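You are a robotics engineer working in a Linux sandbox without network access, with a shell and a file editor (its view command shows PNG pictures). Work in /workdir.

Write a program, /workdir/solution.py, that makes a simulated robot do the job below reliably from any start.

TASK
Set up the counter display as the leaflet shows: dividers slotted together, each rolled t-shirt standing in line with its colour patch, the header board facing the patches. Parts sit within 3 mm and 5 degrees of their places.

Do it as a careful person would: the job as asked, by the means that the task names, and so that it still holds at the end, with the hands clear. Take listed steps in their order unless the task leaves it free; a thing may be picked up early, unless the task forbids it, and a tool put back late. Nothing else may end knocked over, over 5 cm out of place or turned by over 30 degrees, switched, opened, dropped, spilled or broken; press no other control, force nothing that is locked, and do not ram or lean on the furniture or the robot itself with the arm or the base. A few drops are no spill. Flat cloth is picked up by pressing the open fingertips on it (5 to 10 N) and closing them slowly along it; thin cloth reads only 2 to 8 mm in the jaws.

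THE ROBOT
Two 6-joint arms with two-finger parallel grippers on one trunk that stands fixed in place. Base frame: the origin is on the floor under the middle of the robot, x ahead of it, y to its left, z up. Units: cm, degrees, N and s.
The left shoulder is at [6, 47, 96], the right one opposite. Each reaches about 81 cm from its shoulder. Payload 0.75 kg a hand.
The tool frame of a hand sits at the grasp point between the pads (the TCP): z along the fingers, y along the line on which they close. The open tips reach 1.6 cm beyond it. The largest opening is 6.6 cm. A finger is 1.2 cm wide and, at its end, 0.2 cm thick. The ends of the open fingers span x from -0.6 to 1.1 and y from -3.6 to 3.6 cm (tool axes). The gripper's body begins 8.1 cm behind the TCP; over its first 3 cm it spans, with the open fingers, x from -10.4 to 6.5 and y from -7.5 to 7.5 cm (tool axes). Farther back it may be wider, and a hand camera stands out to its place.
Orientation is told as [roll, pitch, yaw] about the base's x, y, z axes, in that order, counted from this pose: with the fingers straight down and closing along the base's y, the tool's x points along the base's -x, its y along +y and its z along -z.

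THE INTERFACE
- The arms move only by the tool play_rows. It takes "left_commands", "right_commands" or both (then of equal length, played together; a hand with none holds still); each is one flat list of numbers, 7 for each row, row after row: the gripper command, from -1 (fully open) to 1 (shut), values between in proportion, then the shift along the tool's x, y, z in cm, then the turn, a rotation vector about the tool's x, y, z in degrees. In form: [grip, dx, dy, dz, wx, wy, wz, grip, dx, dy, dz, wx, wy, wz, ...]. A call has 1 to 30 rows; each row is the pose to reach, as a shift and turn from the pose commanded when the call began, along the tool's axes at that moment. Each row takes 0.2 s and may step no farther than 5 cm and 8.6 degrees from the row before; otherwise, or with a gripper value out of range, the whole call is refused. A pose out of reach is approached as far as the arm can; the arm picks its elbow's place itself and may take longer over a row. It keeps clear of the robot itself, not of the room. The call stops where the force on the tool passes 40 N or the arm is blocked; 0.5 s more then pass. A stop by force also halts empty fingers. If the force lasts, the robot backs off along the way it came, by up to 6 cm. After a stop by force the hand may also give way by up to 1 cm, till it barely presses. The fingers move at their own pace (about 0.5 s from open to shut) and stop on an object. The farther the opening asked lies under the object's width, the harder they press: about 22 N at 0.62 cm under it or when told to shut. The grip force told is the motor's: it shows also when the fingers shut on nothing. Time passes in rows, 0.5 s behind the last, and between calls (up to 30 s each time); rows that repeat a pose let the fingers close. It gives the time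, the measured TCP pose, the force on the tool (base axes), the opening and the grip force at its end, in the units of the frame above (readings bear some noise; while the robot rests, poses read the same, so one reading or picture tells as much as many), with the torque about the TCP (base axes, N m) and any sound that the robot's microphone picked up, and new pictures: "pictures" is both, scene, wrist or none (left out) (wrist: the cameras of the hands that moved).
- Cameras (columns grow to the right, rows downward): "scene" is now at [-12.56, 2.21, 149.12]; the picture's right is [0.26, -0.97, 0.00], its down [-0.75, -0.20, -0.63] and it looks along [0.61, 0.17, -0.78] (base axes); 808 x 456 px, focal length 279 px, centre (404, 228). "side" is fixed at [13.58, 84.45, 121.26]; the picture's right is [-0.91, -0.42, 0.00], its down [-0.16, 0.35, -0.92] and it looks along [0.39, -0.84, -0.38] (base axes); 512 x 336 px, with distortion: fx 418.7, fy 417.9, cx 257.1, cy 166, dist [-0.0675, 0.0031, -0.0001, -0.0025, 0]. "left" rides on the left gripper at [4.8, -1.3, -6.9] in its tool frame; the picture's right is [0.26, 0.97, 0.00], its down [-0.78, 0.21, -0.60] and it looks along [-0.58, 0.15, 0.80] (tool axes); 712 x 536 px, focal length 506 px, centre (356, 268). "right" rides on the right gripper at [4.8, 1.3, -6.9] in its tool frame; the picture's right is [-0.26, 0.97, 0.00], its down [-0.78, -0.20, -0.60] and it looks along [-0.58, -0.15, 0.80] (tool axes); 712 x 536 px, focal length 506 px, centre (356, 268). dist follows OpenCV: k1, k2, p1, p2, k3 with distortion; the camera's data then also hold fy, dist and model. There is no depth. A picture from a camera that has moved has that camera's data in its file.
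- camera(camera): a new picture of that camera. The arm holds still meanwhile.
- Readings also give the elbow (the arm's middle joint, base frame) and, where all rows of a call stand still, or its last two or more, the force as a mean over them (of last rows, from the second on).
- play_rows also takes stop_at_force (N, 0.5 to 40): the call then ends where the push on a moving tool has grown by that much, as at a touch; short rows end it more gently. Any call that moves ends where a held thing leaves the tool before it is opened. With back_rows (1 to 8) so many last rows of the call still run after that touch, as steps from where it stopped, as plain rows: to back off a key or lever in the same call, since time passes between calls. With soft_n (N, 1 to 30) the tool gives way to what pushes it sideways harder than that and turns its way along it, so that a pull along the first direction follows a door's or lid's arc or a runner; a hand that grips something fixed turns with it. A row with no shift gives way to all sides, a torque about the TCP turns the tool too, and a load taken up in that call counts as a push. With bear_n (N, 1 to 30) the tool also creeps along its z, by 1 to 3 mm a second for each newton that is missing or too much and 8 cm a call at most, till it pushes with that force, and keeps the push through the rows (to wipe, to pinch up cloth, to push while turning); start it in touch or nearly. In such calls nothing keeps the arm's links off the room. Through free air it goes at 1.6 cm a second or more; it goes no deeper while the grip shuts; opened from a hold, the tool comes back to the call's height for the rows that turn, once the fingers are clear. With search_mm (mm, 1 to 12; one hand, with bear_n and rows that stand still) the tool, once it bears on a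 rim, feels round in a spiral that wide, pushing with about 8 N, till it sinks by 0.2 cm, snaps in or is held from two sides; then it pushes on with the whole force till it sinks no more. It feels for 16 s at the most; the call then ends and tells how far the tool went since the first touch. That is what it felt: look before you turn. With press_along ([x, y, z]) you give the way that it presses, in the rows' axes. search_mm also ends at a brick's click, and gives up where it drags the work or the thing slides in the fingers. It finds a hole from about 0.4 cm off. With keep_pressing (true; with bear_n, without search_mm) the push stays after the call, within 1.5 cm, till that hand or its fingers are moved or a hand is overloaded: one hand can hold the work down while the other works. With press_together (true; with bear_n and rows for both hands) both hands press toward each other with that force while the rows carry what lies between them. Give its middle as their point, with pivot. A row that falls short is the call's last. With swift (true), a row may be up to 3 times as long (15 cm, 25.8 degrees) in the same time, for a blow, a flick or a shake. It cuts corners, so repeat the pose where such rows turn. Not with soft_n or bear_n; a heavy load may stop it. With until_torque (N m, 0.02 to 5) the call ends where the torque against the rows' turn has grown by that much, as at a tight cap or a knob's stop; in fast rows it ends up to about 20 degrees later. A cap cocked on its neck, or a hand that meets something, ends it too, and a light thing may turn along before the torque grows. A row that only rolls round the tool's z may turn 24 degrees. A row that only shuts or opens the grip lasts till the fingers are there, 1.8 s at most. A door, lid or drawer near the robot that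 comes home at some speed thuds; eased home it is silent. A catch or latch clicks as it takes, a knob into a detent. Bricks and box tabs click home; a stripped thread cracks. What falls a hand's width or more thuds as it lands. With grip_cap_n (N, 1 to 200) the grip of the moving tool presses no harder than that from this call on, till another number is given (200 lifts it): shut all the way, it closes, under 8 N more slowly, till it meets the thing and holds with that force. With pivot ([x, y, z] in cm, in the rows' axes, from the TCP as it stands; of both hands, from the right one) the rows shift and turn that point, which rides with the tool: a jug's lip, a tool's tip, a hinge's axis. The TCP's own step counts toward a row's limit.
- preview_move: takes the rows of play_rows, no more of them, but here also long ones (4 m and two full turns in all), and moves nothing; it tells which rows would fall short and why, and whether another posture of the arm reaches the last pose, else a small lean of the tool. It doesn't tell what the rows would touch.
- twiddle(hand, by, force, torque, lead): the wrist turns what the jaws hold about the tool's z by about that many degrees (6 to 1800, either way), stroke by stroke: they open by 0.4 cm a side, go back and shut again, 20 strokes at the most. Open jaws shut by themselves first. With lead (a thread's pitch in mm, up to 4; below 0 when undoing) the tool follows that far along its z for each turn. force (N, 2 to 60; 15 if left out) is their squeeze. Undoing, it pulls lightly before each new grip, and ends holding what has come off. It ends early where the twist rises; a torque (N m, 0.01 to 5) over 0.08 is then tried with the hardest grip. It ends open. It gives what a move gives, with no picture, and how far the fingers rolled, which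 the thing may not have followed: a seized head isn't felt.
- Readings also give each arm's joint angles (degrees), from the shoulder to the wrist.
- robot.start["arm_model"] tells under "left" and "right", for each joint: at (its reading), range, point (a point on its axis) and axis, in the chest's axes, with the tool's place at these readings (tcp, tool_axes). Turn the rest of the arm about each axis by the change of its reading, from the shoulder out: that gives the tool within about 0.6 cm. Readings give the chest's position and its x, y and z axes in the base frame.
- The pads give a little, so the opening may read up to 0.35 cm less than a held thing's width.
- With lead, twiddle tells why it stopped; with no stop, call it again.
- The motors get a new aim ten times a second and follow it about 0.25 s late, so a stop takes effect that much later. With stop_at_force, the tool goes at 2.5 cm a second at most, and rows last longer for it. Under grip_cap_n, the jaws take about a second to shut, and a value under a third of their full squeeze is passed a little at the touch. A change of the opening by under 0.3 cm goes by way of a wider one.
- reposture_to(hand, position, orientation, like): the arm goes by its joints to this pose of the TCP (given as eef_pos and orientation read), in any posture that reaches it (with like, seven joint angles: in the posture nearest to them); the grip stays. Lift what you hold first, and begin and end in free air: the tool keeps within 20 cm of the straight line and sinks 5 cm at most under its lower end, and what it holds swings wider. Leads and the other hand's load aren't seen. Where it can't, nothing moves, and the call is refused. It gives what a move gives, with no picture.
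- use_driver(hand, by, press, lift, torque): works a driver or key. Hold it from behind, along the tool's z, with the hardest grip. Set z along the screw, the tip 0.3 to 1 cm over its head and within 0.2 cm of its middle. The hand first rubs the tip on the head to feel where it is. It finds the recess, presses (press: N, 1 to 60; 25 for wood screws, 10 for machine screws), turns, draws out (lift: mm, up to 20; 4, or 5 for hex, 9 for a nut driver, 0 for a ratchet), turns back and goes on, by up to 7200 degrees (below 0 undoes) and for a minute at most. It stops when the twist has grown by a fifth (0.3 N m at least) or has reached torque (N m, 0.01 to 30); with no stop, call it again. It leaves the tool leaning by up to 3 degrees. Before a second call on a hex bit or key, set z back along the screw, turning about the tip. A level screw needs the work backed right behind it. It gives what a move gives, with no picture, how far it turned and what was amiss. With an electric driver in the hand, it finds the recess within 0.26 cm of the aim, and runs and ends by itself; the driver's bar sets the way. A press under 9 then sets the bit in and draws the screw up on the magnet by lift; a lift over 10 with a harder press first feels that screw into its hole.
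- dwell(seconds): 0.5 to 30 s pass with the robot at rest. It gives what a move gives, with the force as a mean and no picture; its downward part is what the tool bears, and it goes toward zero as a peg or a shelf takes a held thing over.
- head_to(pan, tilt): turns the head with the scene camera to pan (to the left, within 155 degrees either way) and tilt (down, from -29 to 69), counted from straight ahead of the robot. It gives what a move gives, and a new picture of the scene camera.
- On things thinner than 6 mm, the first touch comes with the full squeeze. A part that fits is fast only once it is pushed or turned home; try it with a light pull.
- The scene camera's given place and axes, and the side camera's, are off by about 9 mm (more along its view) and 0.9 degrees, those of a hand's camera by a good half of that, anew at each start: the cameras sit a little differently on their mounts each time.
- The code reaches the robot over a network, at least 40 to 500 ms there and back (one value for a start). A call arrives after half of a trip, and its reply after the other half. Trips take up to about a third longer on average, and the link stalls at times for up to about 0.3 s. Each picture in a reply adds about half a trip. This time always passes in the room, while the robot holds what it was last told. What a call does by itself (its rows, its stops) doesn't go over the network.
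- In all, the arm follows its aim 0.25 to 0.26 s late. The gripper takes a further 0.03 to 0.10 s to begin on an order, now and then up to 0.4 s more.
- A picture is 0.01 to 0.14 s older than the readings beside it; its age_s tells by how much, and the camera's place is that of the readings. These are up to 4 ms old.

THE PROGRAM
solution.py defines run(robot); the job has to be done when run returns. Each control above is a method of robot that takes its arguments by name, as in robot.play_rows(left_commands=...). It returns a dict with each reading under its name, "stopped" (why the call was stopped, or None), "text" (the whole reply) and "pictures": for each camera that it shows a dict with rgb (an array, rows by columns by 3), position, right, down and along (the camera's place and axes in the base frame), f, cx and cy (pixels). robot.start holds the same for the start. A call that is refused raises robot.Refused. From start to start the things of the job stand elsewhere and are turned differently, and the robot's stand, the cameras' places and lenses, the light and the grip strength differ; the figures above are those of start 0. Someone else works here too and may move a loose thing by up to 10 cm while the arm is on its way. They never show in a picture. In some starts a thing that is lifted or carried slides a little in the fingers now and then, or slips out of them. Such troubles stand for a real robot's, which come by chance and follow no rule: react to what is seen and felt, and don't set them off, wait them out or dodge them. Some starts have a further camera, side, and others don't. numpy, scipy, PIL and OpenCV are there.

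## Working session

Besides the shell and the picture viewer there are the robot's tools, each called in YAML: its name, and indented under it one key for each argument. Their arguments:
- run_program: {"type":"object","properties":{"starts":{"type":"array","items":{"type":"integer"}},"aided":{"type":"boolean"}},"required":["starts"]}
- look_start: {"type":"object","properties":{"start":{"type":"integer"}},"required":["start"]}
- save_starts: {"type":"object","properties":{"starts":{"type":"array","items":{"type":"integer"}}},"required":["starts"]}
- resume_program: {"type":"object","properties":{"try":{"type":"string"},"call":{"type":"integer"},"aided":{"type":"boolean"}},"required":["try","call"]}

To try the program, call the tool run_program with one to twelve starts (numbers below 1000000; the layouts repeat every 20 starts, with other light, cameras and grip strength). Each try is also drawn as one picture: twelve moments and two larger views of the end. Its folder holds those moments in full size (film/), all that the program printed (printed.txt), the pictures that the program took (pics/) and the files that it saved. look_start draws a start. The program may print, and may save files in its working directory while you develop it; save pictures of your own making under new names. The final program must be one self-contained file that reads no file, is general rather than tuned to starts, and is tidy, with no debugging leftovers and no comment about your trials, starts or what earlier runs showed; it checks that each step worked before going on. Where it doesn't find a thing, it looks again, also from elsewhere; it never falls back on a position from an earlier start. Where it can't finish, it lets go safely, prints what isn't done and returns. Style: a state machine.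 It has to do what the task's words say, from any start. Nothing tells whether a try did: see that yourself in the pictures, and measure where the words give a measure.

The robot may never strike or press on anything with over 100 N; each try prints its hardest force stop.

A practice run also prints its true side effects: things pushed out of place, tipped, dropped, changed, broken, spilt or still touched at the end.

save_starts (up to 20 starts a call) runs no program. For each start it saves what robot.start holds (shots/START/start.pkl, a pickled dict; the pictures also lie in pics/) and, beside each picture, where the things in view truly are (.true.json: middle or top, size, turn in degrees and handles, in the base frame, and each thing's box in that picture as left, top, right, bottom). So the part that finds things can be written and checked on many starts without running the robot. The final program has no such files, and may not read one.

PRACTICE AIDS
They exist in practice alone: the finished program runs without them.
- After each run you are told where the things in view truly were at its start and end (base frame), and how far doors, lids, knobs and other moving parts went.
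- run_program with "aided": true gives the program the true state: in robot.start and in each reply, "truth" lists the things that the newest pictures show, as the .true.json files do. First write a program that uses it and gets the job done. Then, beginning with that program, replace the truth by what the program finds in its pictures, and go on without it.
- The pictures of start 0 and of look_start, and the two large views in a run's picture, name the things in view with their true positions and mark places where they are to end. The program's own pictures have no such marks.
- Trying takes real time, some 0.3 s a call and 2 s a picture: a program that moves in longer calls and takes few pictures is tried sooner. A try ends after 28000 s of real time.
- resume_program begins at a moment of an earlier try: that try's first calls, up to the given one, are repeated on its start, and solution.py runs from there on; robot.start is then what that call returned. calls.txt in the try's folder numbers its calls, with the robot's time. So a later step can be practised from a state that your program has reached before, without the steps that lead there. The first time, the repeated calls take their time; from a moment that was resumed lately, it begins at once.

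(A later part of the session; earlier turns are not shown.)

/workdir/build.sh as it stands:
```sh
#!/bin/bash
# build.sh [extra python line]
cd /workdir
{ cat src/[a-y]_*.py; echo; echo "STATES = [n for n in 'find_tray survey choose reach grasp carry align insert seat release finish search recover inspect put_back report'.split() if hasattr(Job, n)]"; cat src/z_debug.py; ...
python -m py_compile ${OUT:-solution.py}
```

```bash
cd /workdir; cat src/g_job.py
```

```text
# ---------------------------------------------------------------- the job

# Viewpoints: how far beyond the tray and to the arm's own side of it the hand looks, swing, tilt, roll, distance.
REST_VIEW, DISTANT_VIEW = (0, 0, 0, 25, 0, 43), (0, 0, 0, 25, 0, 58)
TRAY_VIEWS = [REST_VIEW, (0, 0, -28, 2, 0, 30), (0, 0, 25, 18, 10, 30),
              (0, 10, -45, 20, -10, 36), (0, 13, 15, -5, 0, 40)]
SUPPLY_VIEWS = [(-4, 28, -40, 5, 0, 38), (-6, 28, 5, -8, 0, 42), (-4, 28, 35, 12, 0, 38)]
FURTHER_VIEWS = [(-14, 20, 0, -5, 0, 40), (-14, 4, -20, 5, 0, 40), (-6, 40, 20, 0, 0, 42), (6, 26, 0, 10, 0, 42)]

PATIENCE = 5  # setbacks at one place before the job is given up
NUDGED = spread([0.08, 0.08, 0], [0, 0, 0.25])
# Ways in which a part may slip while it is carried or lowered: a swing about the pads (degrees) and the size of a slide.
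CARRY_SLIPS = [(0, 2), (0, 6)] + [(sign * swing, 5) for swing in (15, 30, 45) for sign in (1, -1)]
ROLL_SLIPS, BOARD_SLIPS = [(0, 0.2), (0, 5)], [(0, 1), (0, 5)]
# The way down into the tray: height of the part's foot over its place, pace and sway.
ROLL_STAGES = [(ENTRY - 1.2, 0.4, 0), (-0.1, 0.6, 0)]
BOARD_STAGES = [(ENTRY - 0.9, 0.075, 0.17), (ENTRY - 2.4, 0.15, 0.12), (1.5, 0.18, 0.12), (-0.05, 0.18, 0.12)]


class Job:
    """Each state is a method that does one step, checks it, and returns the next state.

    find_tray -> survey -> choose -> reach -> grasp -> carry -> align -> insert -> seat -> release -> choose ...
    After each of the leaflet's steps comes inspect, and at the end finish -> report.
    A step that fails leads to recover, search or put_back.
    """

    def __init__(self, robot):
        self.robot = robot
        self.arms = [Arm(name, robot.start) for name in ('left', 'right')]
        self.drivers = {arm: Driver(robot, arm, self.arms) for arm in self.arms}
        self.world, self.tray = World(self.arms), Thing('tray', np.eye(4))
        self.world.add(self.tray, spread(2, [0, 0, 1.5]))
        self.first_belief = self.world.belief.snapshot()
        self.steps = leaflet()
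        self.places = sum(self.steps, [])
        self.planner = Planner(self.world, self.tray)
        self.scout = Scout(self.world, self.planner, self.places)
        self.place = self.places[0]
        self.move = self.arm = self.driver = self.part = None

    def run(self, state=None):
        state = state or self.find_tray
        while state:
            try:
                state = state()
            except (Stopped, self.robot.Refused) as why:
                hopeless = state == self.finish or self.place.setbacks > PATIENCE + 2
                state = self.setback(why, self.report if hopeless else self.recover)

    # ---- helpers

    def setback(self, why, state):
        print('%s: %s' % (self.place, why))
        trace('SETBACK', self.place, why)
        self.place.setbacks += 1
        return state

    def exhausted(self):
        return self.place.setbacks > PATIENCE

    def other(self, arm):
        return next(a for a in self.arms if a is not arm)

    def load(self, arm):
        return next((t for t in self.world.things if t.holder is arm), None)

    def holds(self):
        """Whether the jaws are as far apart as the part is thick."""
        width = thickness(self.part.kind)
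        return -0.2 - width / 15 < self.arm.width - width < 0.3

    def fits(self, part, place, tolerance=None):
        if (part.kind, part.column) != (place.kind, place.column):
            return False
        return np.divide(misfit(part, self.tray.T @ place.T), ALLOWED_MISFIT).max() < (tolerance or place.tolerance())

    def empty(self, places, tolerance=None):
        return [place for place in places if not any(self.fits(t, place, tolerance) for t in self.world.things)]

    def target(self):
        return self.tray.T @ self.place.aim() @ self.spin if self.into_tray else self.move.target

    def over_target(self, height):
        return raised(self.target(), height) @ inv(self.part.T)

    def lag(self, height):
        """By how much the higher end of the held part stands above this height over its target."""
        miss = gap(self.part.pose(), raised(self.target(), height))
        return miss[2] + norm(miss[3:5]) * self.part.shape.length / 2

    def way(self, arm, goal):
        self.drivers[arm].anchor()
        return self.planner.way(arm, goal, max(arm.width, self.drivers[arm].opening), self.load(arm))

    def travel(self, arm, goal, *onward, picture=False):
        """Brings a hand to a goal.  The other arm draws back if it is near the way there, or the poses onward."""
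        way, other = self.way(arm, goal), self.other(arm)
        if self.planner.crowds(arm, [*way, *onward], other, 5):
            self.stand_by(other, DISTANT_VIEW)
            if self.planner.crowds(arm, [*way, *onward], other, 2):
                raise Stopped('the other arm is in the way')
        return self.drivers[arm].move(*way, picture=picture)

    def viewpoint(self, arm, ahead, aside, *view):
        return self.planner.viewpoint(arm, self.tray.T[:3, 3] + [ahead, arm.side * aside, 6], *view)

    def look_from(self, arm, view):
        return self.travel(arm, self.viewpoint(arm, *view), picture=True)

    def rest(self, arm):
        """Takes an arm out of the way, to where its camera overlooks the tray."""
        goal = self.viewpoint(arm, *REST_VIEW)
        if way_length(arm.tool(), goal) > 3:
            self.travel(arm, goal)
        if self.drivers[arm].opening < OPEN and not self.load(arm):
            self.drivers[arm].grip(OPEN)

    def stand_by(self, arm, view):
        """Takes the idle arm to a view of the tray, if the working one leaves room for that."""
        goal = self.viewpoint(arm, *view)
        if way_length(arm.tool(), goal) > 3:
            way = self.way(arm, goal)
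            if not self.planner.crowds(arm, way, self.other(arm), 2.5):
                self.drivers[arm].move(*way)

    def tour(self, viewpoints, enough=0.45):
        """Looks with each free hand, follows the tray, and forgets the parts that aren't where they were.

        enough is the support that a part outside the tray needs to be kept."""
        world, views = self.world, []
        for arm in self.arms:
            self.rest(arm)
        for arm in [a for a in self.arms if not self.load(a)]:
            for viewpoint in viewpoints:
                views.append(self.look_from(arm, viewpoint))
                world.belief.widen(self.tray, NUDGED)
                if not shows(world.absorb(views[-1], world.things), self.tray) and viewpoint in TRAY_VIEWS:
                    if self.scout.locate_tray(views[-1:], [self.planner.floor()], spread([0.5, 0.5, 0], [0, 0, 2])):
                        world.belief.reset(self.tray, 6 * NUDGED)
                        world.absorb(views[-1], [self.tray])
            self.rest(arm)
        for part in [t for t in world.things if not t.holder and any(t.kind == step[0].kind for step in self.steps)]:
            share, count = world.support(views, part)
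            trace('check', part.kind, part.pose()[:3, 3], share, count)
            if share < (0.45 if part.tray else enough) and count > 100:
                world.things.remove(part)
        return views

    def watch(self, slips):
        """The free hand looks for the held part, trying ways in which it may have slipped till one is plainly right.

        Returns whether the tray is seen, and whether the part is."""
        world, part, results = self.world, self.part, []
        view, before = self.drivers[self.other(self.arm)].look(), world.belief.snapshot()
        for swing, slide in slips:
            part.T = pose(PADS) @ turn(Y, swing) @ pose(-PADS) @ part.T
            about_pads = adjoint(inv(part.T) @ pose(PADS))
            doubt = about_pads @ spread([0.2 * slide, 0.02, 0.2 * slide], [0.3, 2 * slide, 0.3]) @ about_pads.T
            if part.kind == 't-shirt':
                doubt[5] = doubt[:, 5] = 0
            world.belief.widen(part, doubt)
            world.belief.widen(self.tray, NUDGED)
            seen = world.absorb(view, [self.tray, part])
            share, count = seen.get(part, (0, 0))
            results.append((share - 0.12 * bool(results), world.belief.snapshot()))
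            world.belief.restore(before)
            if not shows(seen, self.tray):
                return False, False
            if share > 0.75 or len(results) == 1 and count < 60:
                break
        share, best = max(results, key=lambda result: result[0])
        if share >= ENOUGH:
            world.belief.restore(best)
        return True, share >= ENOUGH

    def let_go(self, goal):
        """Opens the fingers a little on a part that is down at goal, and draws them back.  Returns their view from there."""
        part, driver = self.part, self.driver
        stands_free = part.kind == 't-shirt' and not lies(part.kind, goal)
        part.put(goal if stands_free else part.pose(), tray=self.tray if self.planner.over_tray(goal) else None)
        self.world.belief.reset(part, standing(part.kind) if stands_free else spread(0.15, 1))
        driver.grip(release_width(part.kind))
        driver.move(self.planner.withdrawn(self.arm, self.arm.tool(), 3.5), pace=0.8)
        driver.opening = approach_width(part.kind)
        return driver.move(self.planner.withdrawn(self.arm, self.arm.tool(), 5.5), picture=True)

    # ---- states: finding the things

    def find_tray(self):
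        """Finds the tray roughly with the head's camera."""
        if self.exhausted():
            return self.report
        self.world.belief.restore(self.first_belief)
        del self.world.things[1:]
        for pan in (0, 25, -25):
            view = View(self.robot.head_to(pan=pan, tilt=50)['pictures']['scene'], None, self.arms)
            if self.scout.locate_tray([view], (70, 76, 82), spread([2, 0.8, 2.5], [0, 0, 2])):
                return self.survey
        for arm in self.arms:
            self.drivers[arm].move(pose(5 * arm.side * Y) @ arm.tool())
        return self.setback('the tray is not in sight', self.find_tray)

    def survey(self):
        """Calibrates each arm on the tray and finds the parts."""
        world, views, supply = self.world, [], []
        for arm in self.arms:
            self.rest(arm)
        for arm in self.arms:
            views += [self.look_from(arm, viewpoint) for viewpoint in TRAY_VIEWS]
            if world.calibrate(views[-len(TRAY_VIEWS):], self.tray) < 0.6:
                self.rest(arm)
                return self.setback('the %s hand does not make out the tray' % arm.name, self.find_tray)
            for viewpoint in SUPPLY_VIEWS:
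                views.append(self.look_from(arm, viewpoint))
                world.absorb(views[-1], [self.tray], enough=0.68)
            supply += views[-len(SUPPLY_VIEWS):]
            self.rest(arm)
        self.scout.learn_colours(views)
        self.scout.detect(supply, upsets=False)
        world.belief.reset(self.tray, spread(0, 0))
        for arm in self.arms:
            arm.doubt(world.belief, 2.0)
        world.refine(views)
        self.planner.mark_ground()
        return self.search if self.scout.missing() else self.choose

    def search(self):
        """Looks the whole counter over for what is missing or has been moved."""
        if not self.exhausted():
            self.scout.detect(self.tour(TRAY_VIEWS[:3] + SUPPLY_VIEWS + FURTHER_VIEWS, enough=0.68), upsets=True)
        return self.carry if self.part and self.part.holder else self.choose

    # ---- states: moving one part

    def choose(self):
        """Picks the next place, and the part, arm and grip for it.  What sits wrongly in the tray comes first."""
        if self.exhausted():
            return self.finish
        step = self.steps[0]
        empty = self.empty(step)
        if not empty:
            return self.inspect
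        loose = [t for t in self.world.things if t.kind == step[0].kind and not any(self.fits(t, p) for p in step)]
        for part in [t for t in loose if t.tray][:1]:
            self.place = min((p for p in empty if p.column == part.column), key=lambda p: norm(gap(p.T, part.T)[:3]))
            self.setback('it is %.2f cm and %.1f degrees off' % misfit(part, self.tray.T @ self.place.T), None)
            loose, empty = [part], [self.place]
        for place in empty:
            parts = [t for t in loose if t.column == place.column]
            move = self.planner.cheapest([t for t in parts if not lies(t.kind, t.pose())], self.tray.T @ place.aim())
            self.into_tray = move is not None
            if not move and parts and place.kind == 't-shirt':
                move = self.planner.relay(parts)
            if move:
                self.place, self.move, self.part, self.arm = place, move, move.part, move.arm
                self.driver = self.drivers[move.arm]
                self.spin = inv(self.tray.T @ place.aim()) @ move.target
                self.grip = inv(self.part.pose()) @ move.source @ move.grip
                return self.reach
        self.place = empty[0]
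        return self.setback('no part is found that can be brought there', self.search)

    def reach(self):
        """Brings the hand near the part, and checks that the part and those around it are still there."""
        part = self.part
        self.rest(self.other(self.arm))
        self.driver.opening = approach_width(part.kind)
        goal = part.pose() @ self.grip
        lifted = raised(goal, self.planner.clear_lift(part, part.pose()))
        view = self.travel(self.arm, self.planner.withdrawn(self.arm, goal, 8), goal, lifted, picture=True)
        self.world.belief.widen(part, 0.2 * standing(part.kind))
        seen = self.world.absorb(view, [part])
        if not shows(seen, part) or any(share < 0.25 and count > 60 for t, (share, count) in seen.items() if not t.tray):
            return self.setback('a part is not where it was', self.search)
        return self.grasp

    def grasp(self):
        """Pinches the part and lifts it clear of its neighbours."""
        part, driver = self.part, self.driver
        goal = part.pose() @ self.grip
        self.move.source = goal @ inv(self.move.grip)
        lift = self.planner.clear_lift(part, self.move.source)
        driver.move(goal, pace=1.2)
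        if not driver.settle(goal, 0.22 if part.kind == 't-shirt' else 0.15):
            return self.setback('the hand does not get to the part', self.recover)
        driver.grip(0)
        if not self.holds():
            return self.setback('the fingers have missed the part', self.recover)
        part.put(self.move.source, holder=self.arm)
        part.T = pose(-Y * apply(part.T, inv(part.T)[:3, 3] * Z)[1]) @ part.T
        self.world.belief.reset(part, spread(0.05, [0.6, 0.6, 0 if part.kind == 't-shirt' else 0.6]))
        driver.move(raised(goal, lift), pace=1.2)
        return self.carry

    def carry(self):
        if not self.holds():
            return self.setback('the part has slipped out', self.recover)
        if self.exhausted():
            return self.put_back
        if not self.planner.allows(self.arm, self.part, self.target()):
            return self.setback('this grip no longer suits the place', self.put_back)
        self.hover = self.planner.clear_lift(self.part, self.target())
        over = self.over_target(self.hover)
        high = self.planner.within_reach(self.arm, raised(over, swing_room(self.part.kind)), over)
        self.travel(self.arm, high, over, self.over_target(0))
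        return self.align

    def align(self):
        """Measures how the part sits in the fingers, and brings it just over its opening."""
        if not self.holds():
            return self.carry
        self.stand_by(self.other(self.arm), REST_VIEW)
        tray_seen, part_seen = self.watch(CARRY_SLIPS)
        if self.into_tray and not tray_seen:
            return self.setback('the tray is not where it was', self.search)
        if self.into_tray and not part_seen:
            return self.setback('the part is not made out in the fingers', self.put_back)
        if not self.planner.allows(self.arm, self.part, self.target()):
            return self.carry
        self.world.absorb(self.driver.move(self.over_target(self.hover), pace=1.2, picture=True), [self.tray, self.part])
        goal = self.over_target(ENTRY * self.into_tray + 0.6)
        self.driver.move(goal, pace=0.8)
        if self.into_tray and not self.driver.settle(goal, 0.18 if self.part.kind == 't-shirt' else 0.1):
            self.driver.move(self.over_target(self.hover), pace=0.8)
            return self.setback('the part does not get over its place', self.carry)
        return self.insert

    def insert(self):
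        """Lowers the part in stages, and backs out if it catches."""
        stages, slips = (ROLL_STAGES, ROLL_SLIPS) if self.part.kind == 't-shirt' else (BOARD_STAGES, BOARD_SLIPS)
        for height, pace, sway in stages if self.into_tray else [(-0.1, 0.3, 0)]:
            self.driver.move(self.over_target(height), pace=pace, sway=sway)
            if not self.holds():
                return self.carry
            self.watch(slips)
            lag = self.lag(height)
            trace('down', height, 'lag', lag, 'part', _dg(gap(self.part.pose(), raised(self.target(), height))), 'tray', self.tray.T[:3, 3], bearing(self.tray.T[:3, 0]), 'w', self.arm.width)
            if lag > 0.7:
                self.driver.move(self.over_target(height + lag), self.over_target(self.hover), pace=0.3, sway=0.12)
                self.place.catches += 1
                return self.setback('the part catches on its way in', self.carry)
        return self.seat if self.into_tray else self.release

    def seat(self):
        """Pushes a board home, or sets a roll down anew till it is in the middle of its cell."""
        shift = np.zeros(3)
        for tolerance in (0.12, 0.13, 0.15, 0.18):
            miss = gap(self.part.pose(), self.target())[:3] * [1, 1, 0]
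            trace('seat', miss, self.lag(0))
            if self.part.kind == 't-shirt' and norm(miss) > tolerance:
                shift -= 0.4 * miss
                self.driver.move(*[pose(shift) @ self.over_target(height) for height in (1.2, -0.1)], pace=0.5)
            elif self.part.kind != 't-shirt' and self.lag(0) > 0.1 + tolerance:
                self.driver.move(self.over_target(-0.3), pace=0.05, sway=0.1)
                self.watch(BOARD_SLIPS)
        return self.release

    def release(self):
        """Lets go, and measures with both hands' cameras where the part has ended up."""
        world, part = self.world, self.part
        views = [self.let_go(self.target()), self.drivers[self.other(self.arm)].look()]
        world.belief.widen(self.tray, NUDGED)
        seen = [shows(world.absorb(view, [self.tray, part]), part) for view in views[::-1]]
        trace('placed', part.kind, seen, misfit(part, self.target()), _dg(gap(part.pose(), self.target())))
        return self.choose if any(seen) else self.setback('the part is not seen where it was set down', self.search)

    def inspect(self):
        """Measures the parts of one of the leaflet's steps again, since each may have nudged the others."""
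        step = self.steps[0]
        for part in self.world.things:
            if part.kind == step[0].kind:
                self.world.belief.widen(part, spread(0.08, 0 if part.kind == 't-shirt' else 0.4))
        self.tour(TRAY_VIEWS[:3])
        trace('inspected', [min(misfit(t, self.tray.T @ p.T) for t in self.world.things) for p in step])
        if not self.empty(step):
            self.steps.pop(0)
        return self.choose if self.steps else self.finish

    # ---- states: when something has gone wrong, and the end

    def recover(self):
        """Gets the hand clear after a stop or a miss, and goes on with the part if it still has it."""
        if self.planner.ground is None:
            return self.find_tray
        part, arm = self.part, self.arm
        if part and part.holder and self.holds():
            self.driver.move(raised(arm.tool(), self.planner.clear_lift(part, part.pose())), pace=0.5)
            return self.carry
        if part and part.holder:
            self.lose(part)
        if part and arm.tool()[2, 3] < self.planner.floor() + 20:
            self.driver.grip(approach_width(part.kind))
            self.driver.move(self.planner.withdrawn(arm, arm.tool(), 8), pace=1.0)
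        return self.search

    def lose(self, part):
        """A board dropped on its way into the tray is looked for along that way; anything else, all over."""
        if part.kind != 't-shirt' and norm(gap(part.pose(), self.target())[:2]) < 1.5:
            part.put(self.target(), tray=self.tray)
            self.world.belief.reset(part, spread([0.1, 0.2, 1.5], [3, 1, 0.5]))
        else:
            part.put(part.pose())
            self.world.things.remove(part)

    def put_back(self):
        """Sets the held part down where it came from.  If it hangs too askew for that, the counter presses it level."""
        part, source = self.part, self.move.source
        if not self.planner.allows(self.arm, part, source):
            part.T = inv(self.move.grip)
        over = raised(source, self.planner.clear_lift(part, source)) @ inv(part.T)
        self.travel(self.arm, over)
        self.driver.settle(over, 0.1)
        with suppress(Stopped):
            self.driver.move(source @ inv(part.T), pace=0.2, sway=0.1)
        self.let_go(source)
        return self.choose

    def finish(self):
        for arm in self.arms:
            self.rest(arm)
        return self.report

    def report(self):
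        for place in self.empty(self.places, tolerance=1):
            print('Not done:', place)
        return None


def run(robot):
    Job(robot).run()
```

```bash
cd /workdir; cat dev/fb.py dev/kin.py dev/st.py dev/sub.py; cat tmp/droptest2.py; ls runs; ls runs/018* | head -30
```

```text
import sys; sys.path.insert(0,'/workdir/dev')
from st import *
def searched(d,after):
    """The job at the first search after this call, with the tour's views."""
    L=open(d+'/trace.txt').read().split('\n')
    ends=[int(l[:3]) for l in L if l[4:].startswith('search ->') and int(l[:3])>after]
    starts=[int(l[:3]) for l in L if '-> search' in l and int(l[:3])<ends[0]]
    job=state(d,ends[0]); V=views(d,job,starts[-1]+1,ends[0]); return job,V
def lean(T): return np.degrees(np.arccos(T[2,2])),np.degrees(np.arcsin(T[2,1]))
if __name__=='__main__':
  for a in sys.argv[1:]:
    d,after=a.split(':'); job,V=searched('runs/'+d,int(after)); w=job.world; pl=job.planner
    print(d,len(V),dict(job.scout.missing()))
    for kind,_ in job.scout.missing():
        t0=time.time(); gs=w.board_guesses(V,kind,pl.floor(),partial(pl.on_ground,margin=STRAY)); print(' %.0fs'%(time.time()-t0),len(gs)); best=None
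        for t in gs[:5]:
            o=pl.overlap(t); s0=w.support(V,t); T0=t.T; w.settle(V,t,fallen(kind)); sc=w.settle(V,t,standing(kind)); s=w.support(V,t)
            print('  ',apply(t.T,t.shape.height/2*Z),np.array(lean(t.T)),'moved',G['_dg'](gap(t.T,T0)),'sup %.2f -> %.2f/%d'%(s0[0],*s),'score %.0f'%sc,'overlap %.2f %.2f'%(o,pl.overlap(t)),flush=True)
            if best is None or sc>best[0]: best=sc,t
        cv2.imwrite('tmp/fb_%s.jpg'%d,np.hstack([draw(w,V[i],[best[1]]) for i in (3,5,6)]))
"""Runs the job on a flawless kinematic robot, without pictures, from the survey of a recorded run."""
import sys,glob,time; sys.path.insert(0,'/workdir/dev')
from replay import *
from scipy.spatial.transform import Rotation
def sim(d,tweak=None,quiet=False):
    g=load(); G=type('G',(),g)
    start=pickle.load(open(d+'/log.pkl','rb'))[0]
    f=sorted(glob.glob(d+'/st/*.pkl'))[0]
    src=open(d+'/solution.py').read(); og=load(src=d+'/solution.py'); old,_=og['_load'](f,None)
    class R:
        class Refused(Exception): pass
        def __init__(s):
            s.start=start; s.a={n:g['Arm'](n,start) for n in ('left','right')}; s.cmd={n:a.chain(a.q)[0] for n,a in s.a.items()}; s.t=0; s.qs=[]; s.w={'left':6.6,'right':6.6}
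        def rep(s):
            r={'stopped':None,'text':'','time_s':s.t,'pictures':{n:start['pictures'][n] for n in s.a}}
            for n,a in s.a.items():
                T=a.chain(a.q)[0]; r[n+'_eef_pos']=T[:3,3]; r[n+'_orientation']=Rotation.from_matrix(T[:3,:3]@g['FINGERS_DOWN']).as_euler('xyz',degrees=True)
                r[n+'_joint angles']=np.insert(np.degrees(a.q),2,0); r[n+'_width']=s.w[n]
            return r
        def play_rows(s,pictures=None,**k):
            (n,rows),=k.items(); n=n.split('_')[0]; a=s.a[n]; rows=np.reshape(rows,(-1,7)); assert len(rows)<=30
            dd=np.diff(np.vstack([np.zeros(7),rows]),axis=0); assert np.linalg.norm(dd[:,1:4],axis=1).max()<5 and np.linalg.norm(dd[:,4:],axis=1).max()<8.6
            for r in rows:
                T=s.cmd[n]@g['step'](np.r_[r[1:4],np.radians(r[4:])]); q=a.solve(T,a.q); s.qs.append(np.r_[np.degrees(q),np.degrees(np.abs(q-a.q).max()),np.linalg.norm(g['gap'](T,a.chain(q)[0])),len(g['_LOG'])]); a.q=q
            s.cmd[n]=T; s.t+=0.2*len(rows)+0.8; s.w[n]=max((1-r[0])*3.3,g['thickness'](job.part.kind)-0.1 if job.part else 0); return s.rep()
    r=R(); job=g['Job'](g['_Rec'](r))
    g['Driver'].lead=lambda s,q,h:s.arm.chain(q)[0]
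    g['World'].absorb=lambda s,v,first=(),**k:{t:(1,200) for t in s.things}
    g['World'].support=lambda s,v,t:(1,200)
    for a,o in zip(job.arms,old.arms): a.base.T,a.offsets.angles,a.mount.T=o.base.T,o.offsets.angles,o.mount.T; job.drivers[a].command=r.cmd[a.name]; job.drivers[a].anchored=True
    job.tray.T=old.tray.T; job.planner.ground=getattr(old,'ground',None) if hasattr(old,'ground') else old.planner.ground
    for o in old.world.things[1:]:
        t=g['Thing'](o.kind,o.T); t.column=o.column; job.world.add(t,g['standing'](t.kind))
    if tweak: tweak(g,job)
    t0=time.process_time(); job.run(job.choose); q=np.array(r.qs)
    if not quiet: print('\n'.join(l[:200] for l in g['_OUT'] if '== plan' in l or 'SETB' in l or 'STAND' in l))
    print(d,'left',len(job.empty(job.places,1)),'moves',sum('== plan' in l for l in g['_OUT']),'t %.0f cpu %.0f'%(r.t,time.process_time()-t0),'\n min',q.min(0)[:6].round(),'at',q[q.argmin(0)[:6],-1],'\n max',q.max(0)[:8].round(1),'at',q[q.argmax(0)[:8],-1],flush=True)
    return g,job
if __name__=='__main__':
    for d in sys.argv[1:]: sim('runs/'+d,quiet=len(sys.argv)>2)
"""Helpers: a saved state of a run with the current code, and the run's views."""
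import sys,glob,time; sys.path.insert(0,'/workdir/dev')
from replay import *
g=load(); globals().update({k:v for k,v in g.items() if not k.startswith('__')}); G=g
def state(d,call=None):
    fs=sorted(glob.glob(d+'/st/*.pkl')); f=[f for f in fs if call is None or int(f[-7:-4])<=call][-1]
    job,s=g['_load'](f,None)
    for p in job.places:
        vars(p).pop('aim',None); vars(p).setdefault('catches',0)
    if hasattr(job,'ground'): job.planner.ground=job.ground
    for a in job.arms: a.forearm=forearm_shape()
    return job
def views(d,job,lo,hi=10**6):
    fk=Fake(d); out=[]
    for (i,c) in sorted(fk.files):
        if lo<=i<=hi and c in('left','right'):
            r=fk.reply(i)
            for a in job.arms: a.read(r)
            v=View(r['pictures'][c],job.arms[c=='right'],job.arms); v.call=i; out.append(v)
    return out
A,B,C,D,E,F,G=['/workdir/src/'+n for n in 'a_geometry.py b_arm.py c_vision.py d_motion.py e_plan.py f_scout.py g_job.py'.split()]
Z='/workdir/src/z_debug.py'
def sub(f,a,b,n=1):
    s=open(f).read(); assert s.count(a)>=1,(f,a); open(f,'w').write(s.replace(a,b) if n==0 else s.replace(a,b,n))
def between(f,a,b,new):
    s=open(f).read(); i=s.index(a); j=s.index(b,i+1) if b else len(s); open(f,'w').write(s[:i]+new+s[j:])
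_rng = np.random.default_rng()
def DROP(job):
    if job.place.setbacks or getattr(job.move, 'tested', 0): return None
    job.move.tested = 1
    kind = job.part.kind
    if _rng.random() > {'t-shirt': 0.17, 'header board': 0.4}.get(kind, 0.15): return None
    return int(_rng.integers(3, 14) if kind == 't-shirt' else _rng.integers(0, 2) if kind == 'header board' else _rng.integers(0, 4))
002_start2
003_start2
004_start2
005_start2
005_start6
006_start16
006_start6
006_start7
006_start8
007_start0
008_start0
008_start1
008_start2
008_start3
009_start24
009_start25
009_start26
009_start27
009_start28
009_start29
009_start30
009_start31
009_start32
009_start33
009_start34
009_start35
010_start36
010_start37
010_start38
010_start39
010_start41
010_start42
010_start43
010_start44
011_start2
011_start6
011_start7
011_start8
012_start0
013_start45
013_start46
013_start47
013_start48
013_start49
013_start50
013_start51
013_start52
014_start53
014_start54
014_start55
014_start56
014_start57
014_start58
014_start59
014_start60
014_start61
014_start62
014_start63
014_start64
015_start55
015_start63
015_start64
016_start0
016_start1
016_start2
017_start65
017_start66
017_start67
017_start68
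017_start69
017_start70
017_start71
017_start72
017_start73
017_start74
017_start75
017_start76
018_start77
018_start78
018_start79
018_start80
018_start81
018_start82
018_start83
018_start84
018_start85
018_start86
018_start87
018_start88
runs/018_start77:
calls.txt
film
film.png
log.pkl
ov
pics
printed.txt
solution.py
st
trace.txt

runs/018_start78:
calls.txt
film
film.png
log.pkl
ov
pics
printed.txt
solution.py
st
trace.txt

runs/018_start79:
calls.txt
film
film.png
log.pkl
ov
```

```bash
cd /workdir; python - <<'E'
import cv2,numpy as np
ims=[cv2.imread('tmp/fb_%s.jpg'%d) for d in ('018_start77','018_start80','014_start55','014_start63')]
ims=[cv2.resize(i,None,fx=0.7,fy=0.7) for i in ims]
cv2.imwrite('tmp/fb_all.jpg',np.vstack(ims))
E
cat dev/replay.py; ls runs/018_start80/film runs/018_start80/st; tail -30 runs/018_start80/trace.txt | cut -c1-220
```

```text
import sys,pickle,os,cv2,subprocess,numpy as np
sys.path[:0]=['/workdir/tmp']
np.set_printoptions(precision=2,suppress=True,linewidth=220)
def picfiles(d,log=None):
    import glob
    log=log or pickle.load(open(d+'/log.pkl','rb'))[1]; out={}
    for c in ('left','right','scene','side'):
        fs=sorted(glob.glob(f'{d}/pics/*_{c}.png'),key=lambda f:int(os.path.basename(f).split('_')[0]))
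        calls=[i+1 for i,l in enumerate(log) if c in l[2]['pictures']]
        out.update({(i,c):f for i,f in zip(calls[::-1],fs[::-1])})
    return out
class End(BaseException): pass
class Fake:
    class Refused(Exception): pass
    def __init__(s,d,upto=None): s.d=d; s.start,s.log=pickle.load(open(d+'/log.pkl','rb')); s.i=0; s.upto=upto or len(s.log); s.files=picfiles(d,s.log)
    def reply(s,i):
        r=dict(s.log[i-1][2]); r['pictures']={c:{**p,'rgb':cv2.imread(s.files[i,c])[:,:,::-1]} for c,p in r['pictures'].items()}; return r
    def __getattr__(s,n):
        def f(**k):
            if s.i>=s.upto: raise End()
            s.i+=1; o=s.log[s.i-1]
            if o[0]!=n or set(o[1])!=set(k) or o[1].get('pictures')!=k.get('pictures'): print('diverged at',s.i,n,list(k),o[0],list(o[1])); raise End()
            return s.reply(s.i)
        return f
def load(extra='',src=None):
    g={'__name__':'sol'}
    if src is None:
        src='/workdir/tmp/sol_%d.py'%os.getpid(); subprocess.run(['/workdir/build.sh',extra],env={**os.environ,'OUT':src}); txt=open(src).read(); os.remove(src)
        open('/workdir/tmp/sol_last.py','w').write(txt); src='/workdir/tmp/sol_last.py'
    else: txt=open(src).read()
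    exec(compile(txt,src,'exec'),g); g['_DIR']='/workdir/tmp/rp'; os.makedirs(g['_DIR'],exist_ok=True); return g
def replay(d,upto=None,extra='',src=None):
    g=load(extra,src); f=Fake(d,upto)
    try: g['run'](f)
    except End: pass
    return g,f
if __name__=='__main__':
    g,f=replay(sys.argv[1],int(sys.argv[2]) if len(sys.argv)>2 else None); print('\n'.join(g['_OUT']))
runs/018_start80/film:
00_0s.png
01_40s.png
02_85s.png
03_112s.png
04_210s.png
05_329s.png
06_475s.png
07_693s.png
08_967s.png
09_1142s.png
10_1368s.png
11_1598s.png

runs/018_start80/st:
026.pkl
033.pkl
051.pkl
058.pkl
075.pkl
086.pkl
092.pkl
110.pkl
118.pkl
146.pkl
152.pkl
171.pkl
198.pkl
223.pkl
248.pkl
273.pkl
298.pkl
298 check t-shirt [61.67 -37.02 75.03] 0.93 627
298 check t-shirt [61.65 -29.21 75.04] 0.91 751
298 check t-shirt [41.64 -37.00 75.05] 0.98 490
298 check short divider [38.55 33.06 76.07] 0.80 1203
298 search -> choose t=1598 w 6.60
298 SETBACK short divider at (-0.2, -5.3) in the tray no part is found that can be brought there
298 choose -> search t=1598 w 6.60
298 search -> choose t=1598 w 6.60
298 choose -> finish t=1598 w 6.60
298 finish -> report t=1598 w 6.60
298 report -> None t=1598 w 6.60
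298 end tr [51.66 3.92 75.05] -0.06
298 end lo [54.25 3.93 75.63] 179.92
298 end lo [48.82 3.91 75.63] -0.07
298 end sh [51.43 9.19 75.61] 89.99
298 end sh [51.48 3.98 75.61] -89.89
298 end he [64.72 32.96 75.06] -0.13
298 end t-1 [51.65 -29.20 75.06] -0.00
298 end t-2 [41.64 -29.19 75.07] 0.00
298 end t-3 [41.65 -21.38 75.09] 0.00
298 end t-0 [61.67 -13.59 75.05] -0.00
298 end t-3 [51.66 -21.39 75.06] -0.00
298 end t-0 [61.66 -21.40 75.05] -0.00
298 end t-3 [51.65 -13.59 75.08] 0.00
298 end t-2 [51.65 -37.01 75.04] -0.00
298 end t-1 [41.65 -13.59 75.09] 0.00
298 end t-1 [61.67 -37.02 75.03] 0.00
298 end t-0 [61.65 -29.21 75.04] -0.00
298 end t-2 [41.64 -37.00 75.05] -0.00
298 end sh [38.55 33.06 76.07] 2.16
```

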